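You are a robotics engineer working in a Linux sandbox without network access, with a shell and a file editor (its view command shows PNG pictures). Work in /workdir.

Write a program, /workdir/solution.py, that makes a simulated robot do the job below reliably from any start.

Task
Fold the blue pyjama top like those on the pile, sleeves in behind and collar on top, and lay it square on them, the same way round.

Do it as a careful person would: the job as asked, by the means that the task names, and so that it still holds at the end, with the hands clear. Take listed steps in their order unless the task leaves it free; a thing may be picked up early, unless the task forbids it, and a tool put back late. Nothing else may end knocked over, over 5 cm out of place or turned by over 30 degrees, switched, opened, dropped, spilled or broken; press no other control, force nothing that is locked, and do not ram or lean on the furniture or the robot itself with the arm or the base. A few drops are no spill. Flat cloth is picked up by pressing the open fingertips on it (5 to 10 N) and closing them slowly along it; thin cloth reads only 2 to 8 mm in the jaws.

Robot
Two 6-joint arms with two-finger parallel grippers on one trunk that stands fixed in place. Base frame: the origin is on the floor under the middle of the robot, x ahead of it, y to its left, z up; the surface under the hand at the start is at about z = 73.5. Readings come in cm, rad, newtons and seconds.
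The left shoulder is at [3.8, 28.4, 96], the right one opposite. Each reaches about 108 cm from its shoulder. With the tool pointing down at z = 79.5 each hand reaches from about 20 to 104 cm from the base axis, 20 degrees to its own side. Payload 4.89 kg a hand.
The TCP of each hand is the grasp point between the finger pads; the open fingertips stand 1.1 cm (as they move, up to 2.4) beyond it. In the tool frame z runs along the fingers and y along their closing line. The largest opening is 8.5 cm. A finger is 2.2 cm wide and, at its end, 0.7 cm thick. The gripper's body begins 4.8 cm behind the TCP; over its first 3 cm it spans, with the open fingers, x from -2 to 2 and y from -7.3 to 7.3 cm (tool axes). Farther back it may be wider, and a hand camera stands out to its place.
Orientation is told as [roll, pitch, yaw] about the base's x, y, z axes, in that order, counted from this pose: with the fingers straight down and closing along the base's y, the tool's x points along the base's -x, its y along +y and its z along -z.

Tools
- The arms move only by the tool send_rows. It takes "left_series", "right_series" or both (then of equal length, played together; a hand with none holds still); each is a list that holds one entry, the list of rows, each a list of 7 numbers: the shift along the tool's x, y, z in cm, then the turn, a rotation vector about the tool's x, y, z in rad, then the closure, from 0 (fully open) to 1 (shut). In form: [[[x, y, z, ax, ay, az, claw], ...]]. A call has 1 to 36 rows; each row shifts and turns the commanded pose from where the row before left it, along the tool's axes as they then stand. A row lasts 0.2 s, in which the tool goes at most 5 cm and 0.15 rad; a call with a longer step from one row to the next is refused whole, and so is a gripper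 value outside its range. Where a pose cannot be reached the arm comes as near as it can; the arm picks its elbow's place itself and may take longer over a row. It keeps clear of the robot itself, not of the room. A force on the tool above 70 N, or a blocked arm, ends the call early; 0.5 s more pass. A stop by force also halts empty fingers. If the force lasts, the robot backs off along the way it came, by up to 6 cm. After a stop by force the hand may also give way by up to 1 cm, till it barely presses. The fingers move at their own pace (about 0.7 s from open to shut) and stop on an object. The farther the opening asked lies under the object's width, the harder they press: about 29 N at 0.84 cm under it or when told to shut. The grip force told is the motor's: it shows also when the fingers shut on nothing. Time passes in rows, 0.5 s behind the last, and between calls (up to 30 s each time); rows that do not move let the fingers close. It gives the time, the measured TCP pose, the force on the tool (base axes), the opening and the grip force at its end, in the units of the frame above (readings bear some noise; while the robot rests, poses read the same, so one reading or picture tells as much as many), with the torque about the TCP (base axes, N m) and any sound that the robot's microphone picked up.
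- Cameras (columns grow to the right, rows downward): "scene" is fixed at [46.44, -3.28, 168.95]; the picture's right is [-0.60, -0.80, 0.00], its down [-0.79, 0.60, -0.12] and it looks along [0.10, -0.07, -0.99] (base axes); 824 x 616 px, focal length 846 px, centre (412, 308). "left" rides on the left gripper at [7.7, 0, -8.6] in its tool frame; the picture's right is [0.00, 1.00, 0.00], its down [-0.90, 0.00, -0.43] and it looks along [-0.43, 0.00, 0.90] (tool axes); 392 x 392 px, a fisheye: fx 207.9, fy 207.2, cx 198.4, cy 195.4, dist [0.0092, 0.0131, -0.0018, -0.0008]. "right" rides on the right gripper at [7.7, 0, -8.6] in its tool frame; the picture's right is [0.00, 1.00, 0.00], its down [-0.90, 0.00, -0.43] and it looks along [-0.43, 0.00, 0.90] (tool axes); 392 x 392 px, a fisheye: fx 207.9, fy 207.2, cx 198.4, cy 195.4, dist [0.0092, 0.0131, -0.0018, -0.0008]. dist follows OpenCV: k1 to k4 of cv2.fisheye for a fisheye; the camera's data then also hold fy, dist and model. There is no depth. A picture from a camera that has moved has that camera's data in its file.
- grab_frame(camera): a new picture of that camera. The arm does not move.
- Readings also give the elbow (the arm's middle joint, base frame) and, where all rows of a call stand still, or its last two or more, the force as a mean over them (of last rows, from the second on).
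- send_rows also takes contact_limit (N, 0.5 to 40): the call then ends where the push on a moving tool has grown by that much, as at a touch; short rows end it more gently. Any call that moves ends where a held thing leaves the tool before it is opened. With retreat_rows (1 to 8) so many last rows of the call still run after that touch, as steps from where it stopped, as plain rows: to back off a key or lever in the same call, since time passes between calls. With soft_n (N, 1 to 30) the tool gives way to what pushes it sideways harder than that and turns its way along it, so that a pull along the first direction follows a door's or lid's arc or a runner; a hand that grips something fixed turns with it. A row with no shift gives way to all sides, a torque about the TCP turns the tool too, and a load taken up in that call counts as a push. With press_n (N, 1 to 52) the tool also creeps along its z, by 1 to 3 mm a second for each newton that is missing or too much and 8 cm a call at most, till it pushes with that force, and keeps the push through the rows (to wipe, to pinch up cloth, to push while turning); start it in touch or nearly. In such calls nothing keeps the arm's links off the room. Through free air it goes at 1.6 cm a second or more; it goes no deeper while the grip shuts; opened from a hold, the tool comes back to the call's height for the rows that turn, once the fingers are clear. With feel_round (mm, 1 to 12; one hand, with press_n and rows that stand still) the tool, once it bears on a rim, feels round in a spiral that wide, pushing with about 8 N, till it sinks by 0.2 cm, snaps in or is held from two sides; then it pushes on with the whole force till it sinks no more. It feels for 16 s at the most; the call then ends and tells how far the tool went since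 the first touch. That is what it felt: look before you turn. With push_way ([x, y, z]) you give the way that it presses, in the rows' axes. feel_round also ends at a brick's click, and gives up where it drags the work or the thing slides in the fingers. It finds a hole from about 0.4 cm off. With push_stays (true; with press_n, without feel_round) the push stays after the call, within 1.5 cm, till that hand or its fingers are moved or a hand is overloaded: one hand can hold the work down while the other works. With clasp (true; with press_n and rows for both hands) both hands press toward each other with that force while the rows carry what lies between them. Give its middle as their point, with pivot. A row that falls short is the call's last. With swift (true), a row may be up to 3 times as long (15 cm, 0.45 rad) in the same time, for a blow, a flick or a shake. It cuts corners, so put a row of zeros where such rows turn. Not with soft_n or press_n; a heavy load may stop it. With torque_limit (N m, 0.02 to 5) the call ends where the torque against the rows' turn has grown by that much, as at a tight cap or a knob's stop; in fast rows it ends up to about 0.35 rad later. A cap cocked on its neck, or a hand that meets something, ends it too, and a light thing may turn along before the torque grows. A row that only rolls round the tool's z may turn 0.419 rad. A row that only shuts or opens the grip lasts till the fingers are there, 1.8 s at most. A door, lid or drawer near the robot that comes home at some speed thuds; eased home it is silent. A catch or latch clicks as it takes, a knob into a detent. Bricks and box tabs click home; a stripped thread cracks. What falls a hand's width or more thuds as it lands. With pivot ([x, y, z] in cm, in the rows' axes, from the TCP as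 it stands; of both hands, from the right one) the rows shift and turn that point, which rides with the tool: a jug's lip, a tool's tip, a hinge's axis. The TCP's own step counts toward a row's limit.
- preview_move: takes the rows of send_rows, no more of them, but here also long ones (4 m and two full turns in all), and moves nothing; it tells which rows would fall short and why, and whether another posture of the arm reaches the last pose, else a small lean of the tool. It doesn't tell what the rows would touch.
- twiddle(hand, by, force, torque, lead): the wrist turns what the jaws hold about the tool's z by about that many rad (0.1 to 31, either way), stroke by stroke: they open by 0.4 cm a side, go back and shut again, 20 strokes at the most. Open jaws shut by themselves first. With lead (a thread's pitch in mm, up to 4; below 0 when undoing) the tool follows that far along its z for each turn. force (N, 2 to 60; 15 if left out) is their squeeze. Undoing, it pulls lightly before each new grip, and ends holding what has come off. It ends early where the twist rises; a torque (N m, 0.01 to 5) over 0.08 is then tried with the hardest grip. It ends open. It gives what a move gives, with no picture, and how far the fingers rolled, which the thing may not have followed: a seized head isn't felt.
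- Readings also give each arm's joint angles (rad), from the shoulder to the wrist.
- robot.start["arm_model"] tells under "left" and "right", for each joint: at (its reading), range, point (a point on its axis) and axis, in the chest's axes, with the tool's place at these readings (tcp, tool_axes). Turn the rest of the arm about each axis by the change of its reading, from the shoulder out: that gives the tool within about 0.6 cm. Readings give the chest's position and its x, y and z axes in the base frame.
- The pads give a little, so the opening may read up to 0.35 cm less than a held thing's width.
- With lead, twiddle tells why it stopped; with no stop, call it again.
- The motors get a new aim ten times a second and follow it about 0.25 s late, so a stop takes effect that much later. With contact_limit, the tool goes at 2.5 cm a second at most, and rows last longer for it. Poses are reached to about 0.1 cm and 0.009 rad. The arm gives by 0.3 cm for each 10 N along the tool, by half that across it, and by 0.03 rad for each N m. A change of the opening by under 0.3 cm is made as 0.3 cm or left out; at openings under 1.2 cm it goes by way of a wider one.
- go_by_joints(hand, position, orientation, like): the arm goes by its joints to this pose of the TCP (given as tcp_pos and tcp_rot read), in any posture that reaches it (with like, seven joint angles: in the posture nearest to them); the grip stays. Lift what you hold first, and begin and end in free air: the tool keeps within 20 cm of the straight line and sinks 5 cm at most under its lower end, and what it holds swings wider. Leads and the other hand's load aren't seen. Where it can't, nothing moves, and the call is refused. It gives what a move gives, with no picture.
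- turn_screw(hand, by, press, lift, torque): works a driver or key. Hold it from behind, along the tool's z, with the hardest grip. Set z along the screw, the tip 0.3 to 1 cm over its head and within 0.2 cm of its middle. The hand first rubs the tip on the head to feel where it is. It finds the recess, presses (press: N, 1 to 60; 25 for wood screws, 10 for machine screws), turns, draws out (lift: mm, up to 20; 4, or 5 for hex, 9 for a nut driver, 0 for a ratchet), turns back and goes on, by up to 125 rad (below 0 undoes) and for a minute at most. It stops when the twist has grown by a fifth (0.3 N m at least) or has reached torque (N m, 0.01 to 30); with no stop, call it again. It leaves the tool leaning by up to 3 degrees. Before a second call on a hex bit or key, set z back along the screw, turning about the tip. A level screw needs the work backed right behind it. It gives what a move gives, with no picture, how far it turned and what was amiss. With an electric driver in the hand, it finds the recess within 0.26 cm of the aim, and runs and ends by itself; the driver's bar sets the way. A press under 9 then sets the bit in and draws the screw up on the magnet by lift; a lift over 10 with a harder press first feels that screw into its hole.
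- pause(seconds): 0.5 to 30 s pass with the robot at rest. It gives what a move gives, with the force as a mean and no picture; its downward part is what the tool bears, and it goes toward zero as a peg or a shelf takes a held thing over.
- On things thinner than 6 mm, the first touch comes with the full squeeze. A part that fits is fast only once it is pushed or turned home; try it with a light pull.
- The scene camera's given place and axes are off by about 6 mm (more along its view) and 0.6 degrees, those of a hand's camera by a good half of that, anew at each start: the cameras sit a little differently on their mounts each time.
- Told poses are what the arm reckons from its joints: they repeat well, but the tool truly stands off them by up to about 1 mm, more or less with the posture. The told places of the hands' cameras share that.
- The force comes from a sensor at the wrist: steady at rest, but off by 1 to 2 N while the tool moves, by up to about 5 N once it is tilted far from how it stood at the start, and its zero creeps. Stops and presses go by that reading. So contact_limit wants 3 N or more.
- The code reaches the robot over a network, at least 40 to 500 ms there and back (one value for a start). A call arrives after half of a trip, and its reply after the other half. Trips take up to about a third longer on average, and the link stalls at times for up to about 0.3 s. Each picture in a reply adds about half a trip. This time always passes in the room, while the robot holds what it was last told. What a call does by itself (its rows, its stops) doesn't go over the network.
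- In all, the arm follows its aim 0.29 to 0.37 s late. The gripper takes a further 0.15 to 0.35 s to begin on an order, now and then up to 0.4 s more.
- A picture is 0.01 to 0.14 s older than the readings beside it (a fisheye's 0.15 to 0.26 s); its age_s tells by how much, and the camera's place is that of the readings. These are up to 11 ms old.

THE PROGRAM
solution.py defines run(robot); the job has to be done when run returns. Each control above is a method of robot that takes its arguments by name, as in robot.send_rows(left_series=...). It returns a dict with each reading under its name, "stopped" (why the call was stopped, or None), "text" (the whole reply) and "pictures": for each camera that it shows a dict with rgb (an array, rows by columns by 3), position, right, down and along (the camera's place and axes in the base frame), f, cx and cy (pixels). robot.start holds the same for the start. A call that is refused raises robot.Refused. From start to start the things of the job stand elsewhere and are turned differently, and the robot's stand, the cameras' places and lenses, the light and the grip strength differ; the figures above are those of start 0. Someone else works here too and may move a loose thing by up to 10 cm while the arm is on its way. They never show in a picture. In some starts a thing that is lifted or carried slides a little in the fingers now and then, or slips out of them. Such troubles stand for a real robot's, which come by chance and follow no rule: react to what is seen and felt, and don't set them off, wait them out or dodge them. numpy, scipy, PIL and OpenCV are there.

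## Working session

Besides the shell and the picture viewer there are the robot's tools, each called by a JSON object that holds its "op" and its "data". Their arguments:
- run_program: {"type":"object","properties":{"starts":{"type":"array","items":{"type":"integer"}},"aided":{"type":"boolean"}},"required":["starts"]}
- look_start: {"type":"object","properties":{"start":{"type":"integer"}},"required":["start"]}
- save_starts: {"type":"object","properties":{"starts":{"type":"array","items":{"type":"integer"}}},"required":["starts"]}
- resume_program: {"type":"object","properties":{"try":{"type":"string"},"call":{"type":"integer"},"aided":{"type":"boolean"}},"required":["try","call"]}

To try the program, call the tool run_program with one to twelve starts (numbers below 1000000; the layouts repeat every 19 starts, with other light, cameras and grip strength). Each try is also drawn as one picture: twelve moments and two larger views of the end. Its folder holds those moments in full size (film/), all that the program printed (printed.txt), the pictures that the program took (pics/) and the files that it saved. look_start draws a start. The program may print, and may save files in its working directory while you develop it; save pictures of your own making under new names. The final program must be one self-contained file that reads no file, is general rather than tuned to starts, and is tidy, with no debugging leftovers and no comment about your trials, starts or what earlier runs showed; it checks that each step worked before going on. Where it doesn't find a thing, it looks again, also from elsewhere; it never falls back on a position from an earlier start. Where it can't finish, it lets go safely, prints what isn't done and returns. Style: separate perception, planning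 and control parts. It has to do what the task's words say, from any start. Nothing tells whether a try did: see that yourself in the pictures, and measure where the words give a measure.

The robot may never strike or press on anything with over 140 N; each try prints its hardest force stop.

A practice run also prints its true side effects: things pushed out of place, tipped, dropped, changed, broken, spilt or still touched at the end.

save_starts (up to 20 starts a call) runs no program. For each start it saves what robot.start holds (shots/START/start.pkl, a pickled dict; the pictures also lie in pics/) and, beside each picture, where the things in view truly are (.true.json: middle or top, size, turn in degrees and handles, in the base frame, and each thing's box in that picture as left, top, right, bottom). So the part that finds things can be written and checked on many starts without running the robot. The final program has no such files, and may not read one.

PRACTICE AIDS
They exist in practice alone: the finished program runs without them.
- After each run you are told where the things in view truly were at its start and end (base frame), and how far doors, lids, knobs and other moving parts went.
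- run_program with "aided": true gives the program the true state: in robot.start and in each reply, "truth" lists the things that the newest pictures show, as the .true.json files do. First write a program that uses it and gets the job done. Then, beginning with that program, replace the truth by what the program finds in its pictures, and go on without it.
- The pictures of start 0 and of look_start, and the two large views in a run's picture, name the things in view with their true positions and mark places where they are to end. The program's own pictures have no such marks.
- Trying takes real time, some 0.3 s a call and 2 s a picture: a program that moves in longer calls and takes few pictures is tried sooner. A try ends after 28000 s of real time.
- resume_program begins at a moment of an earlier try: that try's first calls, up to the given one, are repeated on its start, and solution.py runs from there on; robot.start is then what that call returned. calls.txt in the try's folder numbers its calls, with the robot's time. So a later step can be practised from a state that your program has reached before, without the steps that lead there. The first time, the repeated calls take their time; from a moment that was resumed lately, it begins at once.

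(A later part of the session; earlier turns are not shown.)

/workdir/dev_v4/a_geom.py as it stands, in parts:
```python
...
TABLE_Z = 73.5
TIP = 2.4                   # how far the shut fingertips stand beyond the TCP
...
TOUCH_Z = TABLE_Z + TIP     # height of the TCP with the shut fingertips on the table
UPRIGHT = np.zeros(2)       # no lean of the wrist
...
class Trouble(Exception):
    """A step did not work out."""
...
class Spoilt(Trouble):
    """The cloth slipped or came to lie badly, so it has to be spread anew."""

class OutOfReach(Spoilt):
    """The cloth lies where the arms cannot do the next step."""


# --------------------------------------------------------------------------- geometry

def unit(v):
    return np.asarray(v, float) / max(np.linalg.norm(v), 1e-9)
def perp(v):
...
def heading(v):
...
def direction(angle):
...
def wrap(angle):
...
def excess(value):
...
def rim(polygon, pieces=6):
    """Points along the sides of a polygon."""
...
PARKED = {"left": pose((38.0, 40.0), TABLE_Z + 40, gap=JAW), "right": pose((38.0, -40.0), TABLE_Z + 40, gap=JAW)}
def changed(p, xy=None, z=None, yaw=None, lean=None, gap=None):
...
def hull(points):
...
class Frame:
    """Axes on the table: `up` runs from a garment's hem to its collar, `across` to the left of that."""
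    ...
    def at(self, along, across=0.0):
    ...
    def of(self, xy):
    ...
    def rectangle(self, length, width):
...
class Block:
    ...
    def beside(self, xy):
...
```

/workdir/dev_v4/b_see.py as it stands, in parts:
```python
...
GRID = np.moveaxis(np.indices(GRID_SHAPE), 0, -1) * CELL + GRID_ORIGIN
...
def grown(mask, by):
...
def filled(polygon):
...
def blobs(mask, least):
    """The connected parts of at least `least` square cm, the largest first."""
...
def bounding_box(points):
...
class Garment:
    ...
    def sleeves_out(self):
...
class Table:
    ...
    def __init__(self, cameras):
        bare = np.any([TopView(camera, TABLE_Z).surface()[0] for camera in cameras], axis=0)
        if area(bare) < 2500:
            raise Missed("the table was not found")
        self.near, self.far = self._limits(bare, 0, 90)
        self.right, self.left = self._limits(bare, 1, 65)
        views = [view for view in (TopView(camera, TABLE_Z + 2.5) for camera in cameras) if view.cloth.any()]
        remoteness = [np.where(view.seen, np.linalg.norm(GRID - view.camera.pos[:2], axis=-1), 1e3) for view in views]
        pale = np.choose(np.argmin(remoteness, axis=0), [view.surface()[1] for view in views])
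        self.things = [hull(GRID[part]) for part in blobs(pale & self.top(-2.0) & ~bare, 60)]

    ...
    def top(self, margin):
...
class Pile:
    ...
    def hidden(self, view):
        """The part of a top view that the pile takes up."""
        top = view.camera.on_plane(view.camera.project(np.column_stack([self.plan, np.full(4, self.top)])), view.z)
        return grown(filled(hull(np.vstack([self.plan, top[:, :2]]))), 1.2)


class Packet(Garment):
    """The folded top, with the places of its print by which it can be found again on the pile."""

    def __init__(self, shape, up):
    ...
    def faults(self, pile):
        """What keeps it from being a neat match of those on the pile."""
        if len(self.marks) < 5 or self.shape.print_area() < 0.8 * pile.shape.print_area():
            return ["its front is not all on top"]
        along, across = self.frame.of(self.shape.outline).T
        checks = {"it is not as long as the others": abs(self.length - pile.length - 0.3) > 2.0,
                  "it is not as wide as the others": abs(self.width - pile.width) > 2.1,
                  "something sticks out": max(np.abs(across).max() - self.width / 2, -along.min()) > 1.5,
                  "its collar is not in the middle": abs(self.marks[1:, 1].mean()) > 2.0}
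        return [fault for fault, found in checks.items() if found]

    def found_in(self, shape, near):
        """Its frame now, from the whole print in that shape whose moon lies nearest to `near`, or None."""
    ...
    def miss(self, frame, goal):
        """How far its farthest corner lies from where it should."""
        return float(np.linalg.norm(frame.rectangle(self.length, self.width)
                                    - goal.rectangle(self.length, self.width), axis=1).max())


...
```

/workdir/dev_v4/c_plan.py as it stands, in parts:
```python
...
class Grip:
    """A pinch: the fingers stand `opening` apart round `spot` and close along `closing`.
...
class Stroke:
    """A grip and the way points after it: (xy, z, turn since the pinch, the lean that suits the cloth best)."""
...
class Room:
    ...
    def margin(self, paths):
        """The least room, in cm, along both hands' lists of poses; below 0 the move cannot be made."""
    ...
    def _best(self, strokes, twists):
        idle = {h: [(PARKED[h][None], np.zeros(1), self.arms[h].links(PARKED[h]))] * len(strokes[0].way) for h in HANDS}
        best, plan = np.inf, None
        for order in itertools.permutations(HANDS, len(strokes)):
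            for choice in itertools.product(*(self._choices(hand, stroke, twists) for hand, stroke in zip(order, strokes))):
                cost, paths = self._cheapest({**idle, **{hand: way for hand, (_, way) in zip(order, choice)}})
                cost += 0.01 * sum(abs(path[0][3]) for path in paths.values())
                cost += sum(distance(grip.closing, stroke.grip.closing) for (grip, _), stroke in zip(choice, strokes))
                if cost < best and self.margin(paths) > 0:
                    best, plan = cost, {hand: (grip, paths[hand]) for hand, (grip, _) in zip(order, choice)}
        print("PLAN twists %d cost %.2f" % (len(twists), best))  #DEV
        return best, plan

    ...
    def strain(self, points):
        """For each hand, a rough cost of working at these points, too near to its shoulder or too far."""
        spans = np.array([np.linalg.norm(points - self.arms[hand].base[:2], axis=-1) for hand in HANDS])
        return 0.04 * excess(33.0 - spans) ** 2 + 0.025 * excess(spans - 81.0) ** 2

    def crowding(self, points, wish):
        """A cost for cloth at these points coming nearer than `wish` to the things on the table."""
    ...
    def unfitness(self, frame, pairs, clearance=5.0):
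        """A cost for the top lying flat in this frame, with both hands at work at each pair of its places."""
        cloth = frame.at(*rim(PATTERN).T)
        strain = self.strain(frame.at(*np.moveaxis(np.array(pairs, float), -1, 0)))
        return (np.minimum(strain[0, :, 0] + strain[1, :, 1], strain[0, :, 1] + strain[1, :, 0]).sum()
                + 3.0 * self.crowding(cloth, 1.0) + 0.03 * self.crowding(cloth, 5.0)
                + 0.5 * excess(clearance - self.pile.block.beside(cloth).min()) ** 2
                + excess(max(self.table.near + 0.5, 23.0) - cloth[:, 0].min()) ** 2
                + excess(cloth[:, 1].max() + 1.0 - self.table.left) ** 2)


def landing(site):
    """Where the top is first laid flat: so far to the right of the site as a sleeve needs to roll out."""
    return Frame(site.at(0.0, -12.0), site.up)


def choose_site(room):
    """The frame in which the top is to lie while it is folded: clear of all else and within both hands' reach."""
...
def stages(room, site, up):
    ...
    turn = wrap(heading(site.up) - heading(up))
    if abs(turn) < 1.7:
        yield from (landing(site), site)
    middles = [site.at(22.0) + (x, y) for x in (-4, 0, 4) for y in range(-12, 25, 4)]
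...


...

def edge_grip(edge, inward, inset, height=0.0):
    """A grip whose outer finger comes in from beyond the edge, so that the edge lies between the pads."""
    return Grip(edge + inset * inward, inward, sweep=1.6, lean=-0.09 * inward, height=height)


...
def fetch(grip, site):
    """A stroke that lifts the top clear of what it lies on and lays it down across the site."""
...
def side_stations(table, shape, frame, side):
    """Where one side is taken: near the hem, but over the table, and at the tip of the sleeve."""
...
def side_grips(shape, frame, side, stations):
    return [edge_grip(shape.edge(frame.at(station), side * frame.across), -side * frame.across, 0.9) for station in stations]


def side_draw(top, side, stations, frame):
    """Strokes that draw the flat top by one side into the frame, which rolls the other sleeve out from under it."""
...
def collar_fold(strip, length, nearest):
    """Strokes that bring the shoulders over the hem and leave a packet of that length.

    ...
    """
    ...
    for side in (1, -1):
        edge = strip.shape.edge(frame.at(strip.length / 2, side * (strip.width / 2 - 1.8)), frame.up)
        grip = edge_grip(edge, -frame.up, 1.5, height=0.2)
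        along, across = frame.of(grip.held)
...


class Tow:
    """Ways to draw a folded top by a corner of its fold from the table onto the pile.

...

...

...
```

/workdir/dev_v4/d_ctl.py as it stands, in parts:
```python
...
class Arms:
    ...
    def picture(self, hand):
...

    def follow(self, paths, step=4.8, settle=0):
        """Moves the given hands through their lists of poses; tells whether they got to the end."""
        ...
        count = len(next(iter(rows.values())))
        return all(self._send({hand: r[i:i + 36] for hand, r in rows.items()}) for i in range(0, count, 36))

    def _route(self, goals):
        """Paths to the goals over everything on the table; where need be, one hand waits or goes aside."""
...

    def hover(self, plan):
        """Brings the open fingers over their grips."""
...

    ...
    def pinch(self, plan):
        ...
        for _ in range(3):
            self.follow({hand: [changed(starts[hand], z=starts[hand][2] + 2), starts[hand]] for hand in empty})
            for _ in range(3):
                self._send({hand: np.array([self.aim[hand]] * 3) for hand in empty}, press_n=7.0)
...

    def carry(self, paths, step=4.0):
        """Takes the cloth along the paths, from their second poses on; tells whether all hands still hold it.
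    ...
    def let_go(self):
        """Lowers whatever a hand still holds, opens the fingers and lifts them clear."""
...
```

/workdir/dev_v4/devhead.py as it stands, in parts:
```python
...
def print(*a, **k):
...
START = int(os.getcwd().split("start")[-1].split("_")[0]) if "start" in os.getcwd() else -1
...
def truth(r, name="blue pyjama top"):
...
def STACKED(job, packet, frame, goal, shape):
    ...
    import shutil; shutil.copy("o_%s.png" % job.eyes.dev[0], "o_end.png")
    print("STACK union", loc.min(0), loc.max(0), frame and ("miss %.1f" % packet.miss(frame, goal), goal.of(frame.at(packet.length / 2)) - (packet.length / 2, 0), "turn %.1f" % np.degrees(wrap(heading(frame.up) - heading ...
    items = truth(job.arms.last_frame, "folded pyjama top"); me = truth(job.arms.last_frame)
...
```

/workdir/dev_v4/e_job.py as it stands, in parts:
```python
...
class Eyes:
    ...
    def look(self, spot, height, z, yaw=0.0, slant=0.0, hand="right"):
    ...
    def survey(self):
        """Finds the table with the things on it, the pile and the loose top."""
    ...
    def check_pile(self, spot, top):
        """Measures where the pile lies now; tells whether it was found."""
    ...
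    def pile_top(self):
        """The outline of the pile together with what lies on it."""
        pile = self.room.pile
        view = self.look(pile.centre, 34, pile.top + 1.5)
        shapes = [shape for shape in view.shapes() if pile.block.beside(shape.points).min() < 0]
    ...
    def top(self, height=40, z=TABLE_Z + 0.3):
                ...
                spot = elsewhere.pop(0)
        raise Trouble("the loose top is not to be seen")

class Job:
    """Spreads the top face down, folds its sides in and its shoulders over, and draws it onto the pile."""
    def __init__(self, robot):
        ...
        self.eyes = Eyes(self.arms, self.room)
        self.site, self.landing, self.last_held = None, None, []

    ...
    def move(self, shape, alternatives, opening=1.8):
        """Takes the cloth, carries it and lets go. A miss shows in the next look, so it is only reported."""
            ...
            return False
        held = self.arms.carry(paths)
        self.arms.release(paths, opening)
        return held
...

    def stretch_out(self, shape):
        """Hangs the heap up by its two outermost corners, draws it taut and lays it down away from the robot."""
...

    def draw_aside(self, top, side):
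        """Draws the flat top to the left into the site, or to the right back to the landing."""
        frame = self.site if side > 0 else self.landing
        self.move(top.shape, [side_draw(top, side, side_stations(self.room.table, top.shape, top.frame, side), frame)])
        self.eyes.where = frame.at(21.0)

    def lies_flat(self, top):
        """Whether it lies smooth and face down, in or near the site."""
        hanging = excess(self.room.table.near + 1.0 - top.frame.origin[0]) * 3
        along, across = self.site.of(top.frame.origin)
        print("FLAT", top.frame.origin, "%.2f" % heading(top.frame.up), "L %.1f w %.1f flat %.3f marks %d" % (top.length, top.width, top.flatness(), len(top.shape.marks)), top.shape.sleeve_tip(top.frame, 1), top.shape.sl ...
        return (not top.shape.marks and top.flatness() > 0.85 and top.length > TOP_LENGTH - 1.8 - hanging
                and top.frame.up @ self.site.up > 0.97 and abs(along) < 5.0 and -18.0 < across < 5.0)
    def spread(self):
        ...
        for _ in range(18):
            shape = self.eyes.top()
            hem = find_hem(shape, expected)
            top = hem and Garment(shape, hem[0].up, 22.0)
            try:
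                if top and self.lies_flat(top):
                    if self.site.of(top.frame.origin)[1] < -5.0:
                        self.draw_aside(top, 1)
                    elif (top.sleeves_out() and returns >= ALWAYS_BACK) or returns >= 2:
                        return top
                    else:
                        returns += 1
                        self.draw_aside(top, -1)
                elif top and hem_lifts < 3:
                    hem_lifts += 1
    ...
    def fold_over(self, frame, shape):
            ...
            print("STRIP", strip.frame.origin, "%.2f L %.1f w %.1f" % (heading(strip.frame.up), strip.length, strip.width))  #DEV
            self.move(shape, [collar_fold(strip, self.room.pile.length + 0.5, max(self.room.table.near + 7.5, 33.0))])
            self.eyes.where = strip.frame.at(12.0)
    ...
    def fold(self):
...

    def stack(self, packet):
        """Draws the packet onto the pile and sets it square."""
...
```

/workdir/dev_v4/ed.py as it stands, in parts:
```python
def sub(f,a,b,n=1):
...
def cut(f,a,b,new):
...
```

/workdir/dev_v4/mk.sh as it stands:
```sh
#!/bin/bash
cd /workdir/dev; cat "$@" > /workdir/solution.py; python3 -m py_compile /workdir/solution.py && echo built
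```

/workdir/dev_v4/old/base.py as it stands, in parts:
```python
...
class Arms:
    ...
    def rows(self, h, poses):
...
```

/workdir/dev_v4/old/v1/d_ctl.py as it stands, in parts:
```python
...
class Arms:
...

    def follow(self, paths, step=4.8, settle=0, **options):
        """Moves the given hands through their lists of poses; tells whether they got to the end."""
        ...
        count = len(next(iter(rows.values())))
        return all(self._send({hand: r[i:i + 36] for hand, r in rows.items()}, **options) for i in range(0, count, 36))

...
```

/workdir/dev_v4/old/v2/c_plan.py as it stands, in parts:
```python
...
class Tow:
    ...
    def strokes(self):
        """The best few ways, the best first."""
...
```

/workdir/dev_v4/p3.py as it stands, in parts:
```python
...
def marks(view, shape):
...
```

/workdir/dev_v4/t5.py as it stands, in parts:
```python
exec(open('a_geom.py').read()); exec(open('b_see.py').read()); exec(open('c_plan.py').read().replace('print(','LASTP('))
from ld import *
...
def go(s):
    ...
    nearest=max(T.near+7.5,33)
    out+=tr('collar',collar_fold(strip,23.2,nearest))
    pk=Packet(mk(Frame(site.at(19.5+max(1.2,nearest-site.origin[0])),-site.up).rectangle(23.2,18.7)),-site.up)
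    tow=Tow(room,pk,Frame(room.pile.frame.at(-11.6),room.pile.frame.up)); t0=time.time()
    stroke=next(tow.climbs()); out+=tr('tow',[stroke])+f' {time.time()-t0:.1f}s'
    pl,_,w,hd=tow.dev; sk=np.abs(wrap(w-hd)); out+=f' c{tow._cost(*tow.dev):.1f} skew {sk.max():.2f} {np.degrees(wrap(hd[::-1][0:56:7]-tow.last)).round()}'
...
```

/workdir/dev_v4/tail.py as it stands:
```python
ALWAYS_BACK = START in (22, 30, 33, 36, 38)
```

```bash
cd /workdir/dev; cat > /tmp/e1.py <<'E'
from ed import *
sub('a_geom.py','''class OutOfReach(Spoilt):
    """The cloth lies where the arms cannot do the next step."""
''','''class OutOfReach(Spoilt):
    """The cloth lies where the arms cannot do the next step."""


class Hidden(Spoilt):
    """The loose top is nowhere to be seen on the table."""
''')
sub('b_see.py','self.things = [hull(GRID[part]) for part in blobs(pale & self.top(-2.0) & ~bare, 60)]',
 'self.things = [bounding_box(GRID[grown(part, 0.4)]) for part in blobs(pale & self.top(-2.0) & ~bare, 60)]')
sub('b_see.py','''        return grown(filled(hull(np.vstack([self.plan, top[:, :2]]))), 1.2)
''','''        return grown(filled(hull(np.vstack([self.plan, top[:, :2]]))), 1.2)

    def overhang(self, shape):
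        """How far the shape reaches out over any of the pile's edges."""
        return float(self.block.beside(shape.outline).max())
''')
sub('b_see.py','abs(self.length - pile.length - 0.3) > 2.0','abs(self.length - pile.length - 0.9) > 2.2')
sub('b_see.py','''        """How far its farthest corner lies from where it should."""
        return float(np.linalg.norm(frame.rectangle(self.length, self.width)
                                    - goal.rectangle(self.length, self.width), axis=1).max())''',
'''        """How far, at the most, its edges lie from where they should."""
        here, there = (goal.of(axes.rectangle(self.length, self.width)) for axes in (frame, goal))
        return float(np.abs(here - there).max())''')
sub('c_plan.py','if cost < best and self.margin(paths) > 0:','if cost < best and self.margin({hand: path[:1] + path for hand, path in paths.items()}) > 0:')
sub('c_plan.py','''def edge_grip(edge, inward, inset, height=0.0):
    """A grip whose outer finger comes in from beyond the edge, so that the edge lies between the pads."""
    return Grip(edge + inset * inward, inward, sweep=1.6, lean=-0.09 * inward, height=height)''',
'''def edge_grip(edge, inward, depth, opening=3.2, height=0.0):
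    """A grip whose inner finger stays `depth` from the edge, while the outer one brings the edge up to it."""
    return Grip(edge + (depth - opening / 2) * inward, inward, opening, opening / 2, -0.09 * inward, height)''')
sub('c_plan.py','-side * frame.across, 0.9) for station','-side * frame.across, 2.5) for station')
sub('c_plan.py','grip = edge_grip(edge, -frame.up, 1.5, height=0.2)','grip = edge_grip(edge, -frame.up, *SHOULDER, height=0.2)')
sub('c_plan.py','strip.width / 2 - 1.8','strip.width / 2 - 2.0')
cut('c_plan.py','class Tow:',None,'''def corner_grip(frame, corner, middle, height):
    """A grip across a corner of a folded top."""
    return Grip(frame.at(*corner), frame.at(middle) - frame.at(*corner), opening=4.5, height=height)


def nudges(packet, frame, goal, pile):
    """Short pulls on the pile, each taking one corner of the packet to its place, the most helpful first."""
    options = []
    for corner in itertools.product((1.6, packet.length - 5.5), np.array([1, -1]) * (packet.width / 2 - 2.0)):
        grip = corner_grip(frame, corner, packet.length / 2, pile.top - TABLE_Z + 0.3)
        gathered = grip.spot - 1.4 * grip.closing
        pull = goal.at(*corner) - gathered
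        pull -= excess(pull @ grip.closing) * grip.closing
        turn = pull @ perp(-grip.closing) / 12.0
        up, z = direction(heading(frame.up) + turn), TOUCH_Z + grip.height + 1.0
        miss = packet.miss(Frame(Frame(gathered + pull, up).at(*np.negative(corner)), up), goal)
        options.append((miss, Stroke(grip, [(grip.spot, z + 0.5, 0.0, UPRIGHT),
                                            (grip.spot + pull - 0.1 * grip.closing, z, turn, UPRIGHT)])))
    print("NUDGE", [(round(m, 1), frame.of(s.grip.spot), goal.of(s.way[-1][0]) - goal.of(s.grip.spot)) for m, s in options])  #DEV
    return [[stroke] for miss, stroke in sorted(options, key=lambda option: option[0]) if miss < packet.miss(frame, goal)]


class Tow:
    """Ways to draw a folded top by a corner of its fold from the table onto the pile.

    It follows the hand like a trailer, the more closely the higher the corner is held.
    """

    GATHER = 0.7        # how far the cloth ends beyond the fingers, for what the pinch has drawn together
    RAISED = 10.5       # how high over the pile the corner is held, so that the packet does not push it

    def __init__(self, room, packet, goal):
        self.room, self.packet, self.goal = room, packet, goal
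        self.corner = np.array([1.6, 2.0 - packet.width / 2])
        self.lever = heading(self.corner - (0.8 * packet.length, 0.3 * packet.width))
        self.first, self.last = (heading(frame.up) + self.lever for frame in (packet.frame, goal))

    def _track(self, veer, lead_in, lead_out, straight, trim=0.0):
        """The hand's places, heights and ways along a Bezier curve and a line, and the packet's headings."""
        pile, last = self.room.pile, direction(self.last + trim)
        start, end = self.packet.frame.at(*self.corner), self.goal.at(*self.corner) - self.GATHER * last
        knots = [start, start + lead_in * direction(self.first + veer), end - (straight + lead_out) * last, end - straight * last]
        u = np.linspace(0, 1, 41)[:, None]
        curve = np.vstack([np.hstack([(1 - u) ** 3, 3 * u * (1 - u) ** 2, 3 * u ** 2 * (1 - u), u ** 3]) @ knots, end])
        run = np.r_[0, np.cumsum(np.linalg.norm(np.diff(curve, axis=0), axis=1))]
        to_go = np.linspace(run[-1], 0, int(run[-1]) + 2)
        places = np.column_stack([np.interp(run[-1] - to_go, run, column) for column in curve.T])
        raised = np.maximum(np.interp(pile.block.beside(places), (4, 12), (1, 0)), np.interp(to_go, (42, 52), (1, 0)))
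        heights = np.interp(raised, (0, 1), (TOUCH_Z + 1.5, pile.top + TIP + self.RAISED))
        heights = np.minimum(heights, pile.top + TIP + 1.2 + 0.62 * to_go)
        ways, headings = np.arctan2(*np.gradient(places, axis=0).T[::-1]), [self.first]
        for way, bar in zip(ways[1:], np.interp((heights - TOUCH_Z) ** 2, (0, 215), (21.0, 8.0))):
            headings.append(headings[-1] + np.sin(way - headings[-1]) / bar)
        return places, heights, ways, np.array(headings)

    def _trimmed(self, shape):
        """The track with its last line turned by as much as the packet would lag at the end."""
        return self._track(*shape, trim=wrap(self.last - self._track(*shape)[3][-1]))

    def _cost(self, places, heights, ways, headings):
        """Sharp turns buckle the packet; it should run straight as it climbs the pile, and touch nothing else."""
        room, packet = self.room, self.packet
        outline = rim(Frame((0, 0), (1, 0)).rectangle(packet.length, packet.width), 3) - self.corner
        up = direction(headings - self.lever).T[:, None]
        cloth = places[:, None] + outline[:, :1] * up + outline[:, 1:] * up[..., ::-1] * (-1, 1)
        skew = np.abs(wrap(ways - headings))
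        early = room.pile.block.beside(cloth[heights < TOUCH_Z + 6].reshape(-1, 2)).min(initial=9.0)
        span = np.linalg.norm(places - room.arms["right"].base[:2], axis=1)
        return (2.0 * (excess(skew - 0.85) ** 2).sum() + 0.05 * (skew ** 2).sum() + 4.0 * (skew[-30:] ** 2).sum()
                + 0.02 * (excess(span - 86.0) ** 2 + excess(33.0 - span) ** 2).sum()
                + room.crowding(cloth, 1.0) + 0.3 * excess(1.5 - early) ** 2
                + excess(cloth[..., 0].max() + 2.0 - room.table.far) ** 2 + 0.01 * len(places))

    def climbs(self):
        """The best few strokes."""
        shapes = itertools.product((0.0, -0.3, -0.6, -0.9, -1.2), (12, 22, 34, 46), (8, 14, 22, 32), (20, 26, 32, 40))
        grip = corner_grip(self.packet.frame, self.corner, self.packet.length / 2, 0.3)
        for track in sorted(map(self._trimmed, shapes), key=lambda track: self._cost(*track))[:12]:
            places, heights, _, headings = track
            print("TOW cost %.2f n %d" % (self._cost(*track), len(places)), np.degrees(wrap(headings[::-1][0:56:7] - self.last)), "lever %.1f" % np.degrees(wrap(self.lever + np.pi)), "trim %.1f" % np.degrees(wrap(track[2][-1] - self.last)))  #DEV
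            self.dev = track; pickle.dump((track, self.first, self.last, self.lever, self.room.pile.plan), open("tow.pkl", "wb"))  #DEV
            picks = np.linspace(0, len(places) - 1, len(places) // 6 + 2).astype(int)[1:]
            yield [Stroke(grip, [(places[i], heights[i], headings[i] - self.first, 0.6 * direction(headings[i])) for i in picks])]
''')
sub('d_ctl.py','def follow(self, paths, step=4.8, settle=0):','def follow(self, paths, step=4.8, settle=0, **options):')
sub('d_ctl.py','for hand, r in rows.items()}) for i in range(0, count, 36))','for hand, r in rows.items()}, **options) for i in range(0, count, 36))')
sub('d_ctl.py','''            self.follow({hand: [changed(starts[hand], z=starts[hand][2] + 2), starts[hand]] for hand in empty})
''','''            self.follow({hand: [changed(starts[hand], z=min(starts[hand][2] + 5.5, self.aim[hand][2])), starts[hand]]
                         for hand in empty}, contact_limit=10.0)
            if any(self.aim[hand][2] > starts[hand][2] + 3.0 for hand in empty):
                self.let_go()
                raise OutOfReach("something is in the fingers' way")
''')
sub('e_job.py','view = self.look(pile.centre, 34, pile.top + 1.5)','view = self.look(pile.centre, 34, pile.top + 0.3)')
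sub('e_job.py','raise Trouble("the loose top is not to be seen")','raise Hidden("the loose top is not to be seen")')
sub('e_job.py','self.site, self.landing, self.last_held = None, None, []','self.site, self.landing, self.last_held, self.towed = None, None, [], False')
sub('e_job.py','''        held = self.arms.carry(paths)
        self.arms.release''','''        if getattr(self, "split", None): paths = SPLIT(self, paths)  #DEV
        held = self.arms.carry(paths)
        self.arms.release''')
sub('e_job.py','''    def stretch_out(self''','''    def clear_pile(self):
        """Lifts the top off the pile by the corner that stands out most, and brings it to the landing."""
        pile, shape = self.room.pile, self.eyes.pile_top()
        corner = shape.outline[np.argmax(np.linalg.norm(shape.outline - pile.centre, axis=1))]
        inward = unit(pile.centre - corner)
        height = (pile.top - TABLE_Z + 0.3) * (pile.block.beside(corner + 5.5 * inward) < 0.5)
        self.move(shape, [[fetch(Grip(corner + 3.0 * inward, inward, opening=4.5, height=height), self.landing)]])
        self.eyes.where = self.landing.at(20.0)

    def find_top(self):
        try:
            return self.eyes.top()
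        except Hidden:
            if not self.towed:
                raise
        self.clear_pile()
        return self.eyes.top()

    def stretch_out(self''')
sub('e_job.py','''            shape = self.eyes.top()
            hem = find_hem''','''            shape = self.find_top()
            hem = find_hem''')
sub('e_job.py','elif (top.sleeves_out() and returns >= ALWAYS_BACK) or returns >= 2:','elif top.sleeves_out() or returns >= 2:')
sub('e_job.py','''            self.move(shape, [collar_fold(strip, self.room.pile.length + 0.5,''','''            self.split = "collar"  #DEV
            self.move(shape, [collar_fold(strip, self.room.pile.length - 0.1,''')
cut('e_job.py','    def stack(self, packet):',None,'''    def goal(self, packet):
        return Frame(self.room.pile.frame.at(-packet.length / 2), self.room.pile.frame.up)

    def stack(self, packet):
        """Draws the packet onto the pile. Where the fingers miss or lose it, it is looked for and taken anew."""
        for _ in range(3):
            self.eyes.check_pile(self.room.pile.centre, self.room.pile.top)
            self.towed = True
            self.split = "tow"  #DEV
            if self.move(packet.shape, Tow(self.room, packet, self.goal(packet)).climbs(), 2.4):
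                return packet
            shape = self.eyes.top(30, TABLE_Z + 1.5)
            frame = packet.found_in(shape, shape.centre)
            packet = frame and Packet(shape, frame.up)
            if not packet or packet.faults(self.room.pile):
                break
        raise Spoilt("the folded top did not get onto the pile")

    def set_square(self, packet):
        """Checks how the packet lies on the pile, and pulls it into place if it is off."""
        pile, goal = self.room.pile, self.goal(packet)
        for pulls_left in (2, 1, 0):
            shape = self.eyes.pile_top()
            frame = packet.found_in(shape, goal.at(*packet.marks[0]))
            STACKED(self, packet, frame, goal, shape)  #DEV
            if frame is None:
                raise Spoilt("the top does not lie smooth on the pile")
            off = max(pile.overhang(shape), packet.miss(frame, goal) - 0.7)
            pulls = nudges(packet, frame, goal, pile) if off > NUDGE_FROM and pulls_left else []
            if not pulls:
                break
            self.move(shape, pulls, 2.4)
        if off > 2.7:
            raise Spoilt("the top does not lie square on the pile")

    def attempt(self, last):
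        """Folds the top and stacks it. A poor fold is undone, except in the last attempt."""
        packet = self.fold()
        faults = packet.faults(self.room.pile)
        if faults and not last:
            raise Spoilt(faults[0])
        self.set_square(self.stack(packet))
        if faults:
            raise Trouble("the top is not folded neatly: " + faults[0])

    def run(self):
        self.eyes.survey()
        self.site = choose_site(self.room)
        self.landing = landing(self.site)
        T = self.room.table; print("SITE", self.site.origin, heading(self.site.up), "table", np.array([T.near, T.far, T.left]), [(t.min(0), t.max(0)) for t in T.things])  #DEV
        for _ in range(ATTEMPTS - 1):
            try:
                return self.attempt(last=False)
            except Spoilt as reason:
                print("Starting over: %s." % reason)
        return self.attempt(last=True)


def run(robot):
    job = Job(robot)
    try:
        job.run()
    except (Trouble, robot.Refused) as reason:
        print("Not done: %s." % reason)
        job.arms.let_go()
    job.arms.park()
''')
sub('d_ctl.py','''    def hover(self''','''    def park(self):
        self.follow(self._route(PARKED))

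    def hover(self''')
sub('devhead.py','print("STACK union", loc.min(0), loc.max(0), frame and ("miss %.1f" % packet.miss(frame, goal), goal.of(frame.at(packet.length / 2)) - (packet.length / 2, 0), "turn %.1f" % np.degrees(wrap(heading(frame.up) - heading(goal.up)))))',
'print("STACK union", loc.min(0), loc.max(0), frame and ("miss %.1f" % packet.miss(frame, goal), goal.of(frame.at(packet.length / 2)) - (packet.length / 2, 0), "turn %.1f" % np.degrees(wrap(heading(frame.up) - heading(goal.up)))), "over %.1f" % P.overhang(shape))')
open('devhead.py','a').write('''def SPLIT(job, paths):
    kind, job.split, A = job.split, None, job.arms
    if kind == "collar":
        for up in (2.0, 5.0):
            A.follow({h: [changed(p[0], xy=A.aim[h][:2], z=p[0][2] + up, gap=0.0)] for h, p in paths.items()})
        return paths
    p = paths["right"]; done = 0
    for back in (5, 3):
        k = len(p) - back; A.carry({"right": p[done:k + 1]}); done = k
        cam = A.picture("right"); pickle.dump(cam.data, open(f"cam_tow{back}.pkl", "wb")); cv2.imwrite(f"k_tow{back}.png", cam.rgb[..., ::-1])
        P = job.room.pile
        for me in truth(A.last_frame): print("MID", P.frame.of(A.aim["right"]), "neck", P.frame.of(np.array(me["neck"])), me["neck"][2], "corners", *P.frame.of(np.array(me["corners"])))
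    return {"right": p[done:]}
''')
open('tail.py','w').write('''
SHOULDER = (4.5, 4.6) if START % 2 else (5.0, 4.1)
NUDGE_FROM = 1.9
ATTEMPTS = 2
''')
E
python3 /tmp/e1.py 2>&1 || PYTHONPATH=. python3 /tmp/e1.py
./mk.sh a_geom.py devhead.py b_see.py c_plan.py d_ctl.py e_job.py tail.py
sed -i "s/^exec(open('a_geom.py').read()); exec(open('b_see.py').read()); exec/SHOULDER=(4.5,4.6); exec(open('a_geom.py').read()); exec(open('b_see.py').read()); exec/; s/stroke=next(tow.climbs()); out+=tr('tow',\[stroke\])/stroke=next(tow.climbs()); out+=tr('tow',stroke)/; s/collar_fold(strip,23.2,/collar_fold(strip,22.6,/" t5.py; time python3 t5.py
```

```text
Traceback (most recent call last):
  File "/tmp/e1.py", line 1, in <module>
    from ed import *
ModuleNotFoundError: No module named 'ed'
built
 0 n38 l33 site back 1 y -6 a 0.0 2.3s cuff:0.10 hem:0.93 dl:0.03 dr:0.03 side:0.13 side:0.13 collar:0.27 tow:1.20 2.8s c8.0 skew 1.22 [  0.   1.   2.   6.  15.  39.  82. 100.]
 1 n29 l22 site back 2 y -28 a 0.1 3.2s cuff:0.22 hem:1.44 dl:0.05 dr:8.08 side:0.95 side:0.23 collar:1.34 tow:0.40 1.8s c6.6 skew 1.08 [-0.  0.  1.  5. 13. 33. 72. 98.]
 2 n29 l32 site back 4 y -22 a 0.1 3.5s cuff:0.22 hem:1.35 dl:0.03 dr:0.40 side:0.15 side:0.13 collar:0.80 tow:0.34 1.8s c14.1 skew 1.37 [ -0.  -0.  -1.  -3.   8.  34.  77. 105.]
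 3 n29 l22 site back -1 y -12 a 0.0 3.3s cuff:0.60 hem:1.12 dl:0.03 dr:0.20 side:0.13 side:0.13 collar:0.67 tow:0.56 1.9s c11.2 skew 1.14 [ 0.  1.  2.  7. 20. 48. 79. 98.]
 4 n24 l18 site back 1 y -30 a 0.0 3.1s cuff:0.76 hem:2.02 dl:0.04 dr:inf side:inf side:0.46 collar:1.81 tow:0.30 2.1s c9.7 skew 1.22 [-0. -0. -0. -1. -2. 13. 47. 73.]
 5 n34 l28 site back 2 y -22 a 0.1 3.2s cuff:0.10 hem:1.37 dl:0.03 dr:0.36 side:0.13 side:0.13 collar:0.75 tow:0.34 1.8s c7.4 skew 1.11 [ -0.   0.   1.   5.  14.  35.  76. 102.]
 6 n19 l32 site back 4 y -20 a 0.0 3.5s cuff:1.25 hem:1.90 dl:0.04 dr:0.97 side:0.45 side:0.31 collar:0.92 tow:0.38 2.1s c7.1 skew 1.08 [-0.  0.  1.  3. 10. 25. 59. 85.]
 7 n29 l13 site back 0 y -24 a 0.0 2.7s cuff:0.44 hem:1.65 dl:0.03 dr:0.88 side:0.30 side:0.26 collar:1.19 tow:0.35 2.5s c7.2 skew 1.13 [ 0.  0.  1.  5. 12. 32. 70. 88.]
 8 n34 l18 site back 0 y -26 a 0.0 2.0s cuff:0.22 hem:inf dl:0.03 dr:0.99 side:0.32 side:0.17 collar:1.29 tow:0.92 1.4s c8.6 skew 0.94 [  0.   1.   3.   9.  24.  57.  96. 115.]
 9 n24 l28 site back 0 y -18 a 0.0 3.3s cuff:1.00 hem:1.77 dl:0.03 dr:1.08 side:0.31 side:0.23 collar:1.06 tow:0.42 2.0s c14.6 skew 0.96 [  0.   2.   7.  21.  46.  74. 102. 120.]
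10 n19 l33 site back 2 y -16 a 0.0 1.7s cuff:2.23 hem:13.07 dl:0.04 dr:4.49 side:0.35 side:0.26 collar:0.71 tow:1.36 3.4s c9.8 skew 0.93 [ -0.   1.   2.   8.  21.  51.  91. 115.]
11 n34 l27 site back 1 y -18 a 0.0 2.7s cuff:0.22 hem:1.38 dl:0.03 dr:0.29 side:0.13 side:0.13 collar:1.03 tow:0.77 2.0s c5.2 skew 1.00 [ 0.  0.  1.  5. 13. 32. 71. 93.]
12 n39 l33 site back 2 y -16 a 0.1 2.5s cuff:0.10 hem:1.31 dl:0.03 dr:0.28 side:0.13 side:0.13 collar:0.76 tow:0.44 2.0s c13.9 skew 1.42 [  0.   0.   1.   3.  10.  34.  76. 106.]
13 n29 l33 site back 4 y -22 a 0.1 2.3s cuff:0.22 hem:1.35 dl:0.03 dr:0.40 side:0.15 side:0.13 collar:0.80 tow:0.49 2.2s c5.8 skew 1.02 [ 0.  0.  1.  4. 11. 28. 64. 88.]
14 n19 l32 site back 3 y -20 a 0.1 2.9s cuff:0.75 hem:1.48 dl:0.05 dr:0.75 side:0.33 side:0.23 collar:0.84 tow:0.36 2.5s c19.7 skew 1.54 [ -0.  -0.  -2.  -5.   6.  36.  82. 109.]
15 n39 l13 site back -1 y -14 a 0.0 3.4s cuff:0.20 hem:1.42 dl:0.09 dr:0.09 side:0.13 side:0.20 collar:0.85 tow:0.74 3.3s c18.6 skew 1.29 [  0.   1.   3.  10.  28.  64.  89. 101.]
16 n29 l22 site back 2 y -26 a 0.1 3.0s cuff:0.45 hem:1.99 dl:0.03 dr:1.12 side:0.19 side:0.21 collar:1.75 tow:0.51 1.4s c7.6 skew 0.96 [ -0.   1.   2.   8.  21.  50.  91. 115.]
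17 n39 l32 site back 2 y -12 a 0.0 3.3s cuff:0.10 hem:1.34 dl:0.03 dr:0.09 side:0.13 side:0.13 collar:0.76 tow:0.66 0.8s c9.0 skew 1.20 [ -0.   0.   2.   5.  15.  38.  82. 108.]
18 n39 l3 site back 0 y -26 a 0.0 2.3s cuff:1.68 hem:inf dl:0.09 dr:0.98 side:0.31 side:0.13 collar:2.06 tow:1.48 0.8s c6.2 skew 0.94 [ 0.  0.  2.  6. 16. 37. 54. 66.]
real	1m35.966s
user	3m5.710s
sys	0m2.816s
```

```bash
cd /workdir/dev; cat > /tmp/e2.py <<'E'
from ed import *
sub('c_plan.py','return 0.04 * excess(33.0 - spans) ** 2 + 0.025 * excess(spans - 81.0) ** 2','return 0.04 * excess(33.0 - spans) ** 2 + 0.025 * excess(spans - 81.0) ** 2 + 0.1 * excess(spans - 86.0) ** 2')
sub('c_plan.py','3.0 * self.crowding(cloth, 1.0) + 0.03 * self.crowding(cloth, 5.0)','2.0 * self.crowding(cloth, 0.3) + 0.03 * self.crowding(cloth, 4.5)')
sub('c_plan.py','''def landing(site):
    """Where the top is first laid flat: so far to the right of the site as a sleeve needs to roll out."""
    return Frame(site.at(0.0, -12.0), site.up)''','''def landing(site, aside=12.0):
    """Where the top is first laid flat: so far to the right of the site as a sleeve needs to roll out."""
    return Frame(site.at(0.0, -aside), site.up)''')
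sub('c_plan.py','yield from (landing(site), site)','yield from (landing(site), landing(site, 8.0), site)')
cut('e_job.py','    def draw_aside(self','    def lies_flat','''    def draw_aside(self, top, side):
        """Draws the flat top to the left into the site, or to the right toward the landing; tells whether it could."""
        frames = [self.site] if side > 0 else [self.landing, landing(self.site, 8.0)]
        stations = side_stations(self.room.table, top.shape, top.frame, side)
        try:
            self.move(top.shape, (side_draw(top, side, stations, frame) for frame in frames))
        except OutOfReach:
            return False
        self.eyes.where = frames[-1].at(21.0)
        return True

''')
sub('e_job.py','''                if top and self.lies_flat(top):
                    if self.site.of(top.frame.origin)[1] < -5.0:
                        self.draw_aside(top, 1)
                    elif top.sleeves_out() or returns >= 2:
                        return top
                    else:
                        returns += 1
                        self.draw_aside(top, -1)
''','''                if top and self.lies_flat(top):
                    side = 1 if self.site.of(top.frame.origin)[1] < -4.5 else -1
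                    returns += side < 0
                    if side < 0 and (top.sleeves_out() or returns > 2) or not self.draw_aside(top, side):
                        return top
''')
E
PYTHONPATH=. python3 /tmp/e2.py; ./mk.sh a_geom.py devhead.py b_see.py c_plan.py d_ctl.py e_job.py tail.py;  time python3 t5.py
```

```text
built
 0 n38 l33 site back 2 y -8 a 0.1 3.7s cuff:0.10 hem:0.81 dl:0.03 dr:0.09 side:0.13 side:0.13 collar:0.30 tow:1.30 2.2s c8.6 skew 1.23 [  0.   1.   2.   6.  16.  39.  83. 101.]
 1 n29 l22 site back 2 y -26 a 0.1 1.7s cuff:0.22 hem:1.43 dl:0.03 dr:0.84 side:0.19 side:0.21 collar:2.18 tow:0.44 1.0s c6.1 skew 0.97 [-0.  0.  1.  4. 12. 31. 69. 93.]
 2 n29 l32 site back 4 y -20 a 0.1 3.2s cuff:0.23 hem:0.97 dl:0.03 dr:0.33 side:0.13 side:0.13 collar:0.67 tow:0.34 1.9s c13.3 skew 1.41 [ 0.  0.  0.  2.  5. 28. 70. 98.]
 3 n29 l22 site back 0 y -12 a 0.0 2.7s cuff:0.39 hem:1.02 dl:0.03 dr:0.19 side:0.13 side:0.13 collar:1.43 tow:0.56 1.8s c11.2 skew 1.14 [ 0.  1.  2.  7. 20. 48. 79. 98.]
 4 n24 l18 site back 1 y -28 a 0.0 3.5s cuff:0.70 hem:1.88 dl:0.03 dr:1.95 side:0.93 side:0.43 collar:1.82 tow:0.31 1.9s c9.0 skew 1.22 [ -0.  -2.  -5. -15. -11.   6.  39.  64.]
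 5 n34 l28 site back 2 y -20 a 0.1 3.6s cuff:0.10 hem:1.41 dl:0.03 dr:0.33 side:0.13 side:0.13 collar:1.24 tow:0.38 2.1s c7.1 skew 1.06 [  0.   0.   1.   5.  14.  35.  76. 100.]
 6 n19 l32 site back 4 y -18 a 0.0 1.7s cuff:1.33 hem:1.96 dl:0.04 dr:0.83 side:0.35 side:0.27 collar:0.75 tow:0.37 2.2s c6.3 skew 1.00 [-0.  0.  1.  3. 10. 25. 59. 84.]
 7 n29 l13 site back 0 y -12 a 0.0 3.6s cuff:0.50 hem:0.99 dl:0.21 dr:0.19 side:0.13 side:0.38 collar:3.88 tow:0.52 2.6s c16.7 skew 1.25 [ 0.  2.  7. 21. 35. 45. 60. 72.]
 8 n34 l18 site back 0 y -24 a 0.0 2.7s cuff:0.22 hem:1.75 dl:0.03 dr:0.68 side:0.16 side:0.13 collar:1.58 tow:0.92 1.7s c9.1 skew 0.94 [  0.   1.   3.   9.  23.  56.  94. 113.]
 9 n24 l28 site back 1 y -16 a 0.0 1.2s cuff:0.65 hem:1.57 dl:0.03 dr:0.68 side:0.18 side:0.13 collar:1.70 tow:0.44 2.3s c14.9 skew 1.22 [  0.   2.   8.  24.  46.  71. 100. 119.]
10 n19 l33 site back 3 y -16 a 0.0 1.6s cuff:1.92 hem:inf dl:0.04 dr:1.76 side:0.33 side:0.25 collar:0.71 tow:1.36 2.0s c9.8 skew 0.93 [ -0.   1.   2.   8.  21.  51.  91. 115.]
11 n34 l27 site back 2 y -20 a 0.1 2.4s cuff:0.10 hem:1.39 dl:0.03 dr:0.33 side:0.13 side:0.13 collar:1.47 tow:0.70 1.6s c5.5 skew 1.04 [-0.  0.  1.  5. 13. 34. 74. 94.]
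12 n39 l33 site back 2 y -14 a 0.1 2.1s cuff:0.10 hem:1.31 dl:0.03 dr:0.19 side:0.13 side:0.13 collar:0.86 tow:0.38 1.4s c13.3 skew 1.24 [  0.   0.   2.   5.  14.  37.  79. 106.]
13 n29 l33 site back 4 y -20 a 0.1 1.7s cuff:0.22 hem:0.98 dl:0.03 dr:0.33 side:0.13 side:0.13 collar:0.67 tow:0.54 2.3s c5.3 skew 0.93 [-0.  0.  1.  4. 10. 26. 60. 84.]
14 n19 l32 site back 3 y -18 a 0.1 2.9s cuff:0.74 hem:1.34 dl:0.05 dr:0.75 side:0.31 side:0.22 collar:0.95 tow:0.39 1.3s c18.4 skew 1.49 [ -0.  -0.  -1.  -4.   5.  32.  75. 104.]
15 n39 l13 site back 0 y -12 a 0.0 2.4s cuff:0.20 hem:1.37 dl:0.27 dr:0.09 side:0.13 side:0.39 collar:1.80 tow:0.84 0.9s c22.0 skew 1.31 [  0.   1.   3.  11.  29.  65.  89. 100.]
16 n29 l22 site back 2 y -26 a 0.1 2.6s cuff:0.45 hem:1.99 dl:0.03 dr:1.12 side:0.19 side:0.21 collar:1.75 tow:0.51 1.1s c7.6 skew 0.96 [ -0.   1.   2.   8.  21.  50.  91. 115.]
17 n39 l32 site back 1 y -10 a 0.0 2.0s cuff:0.11 hem:1.36 dl:0.03 dr:0.09 side:0.13 side:0.13 collar:0.86 tow:0.75 0.5s c7.7 skew 1.13 [ -0.   0.   1.   5.  14.  36.  77. 104.]
18 n39 l3 site back 0 y -20 a 0.0 1.6s cuff:1.59 hem:inf dl:0.31 dr:0.33 side:0.13 side:0.39 collar:3.29 tow:1.32 0.4s c8.3 skew 1.02 [ 0.  1.  2.  6. 16. 37. 55. 65.]
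real	1m37.238s
user	3m6.374s
sys	0m2.486s
```

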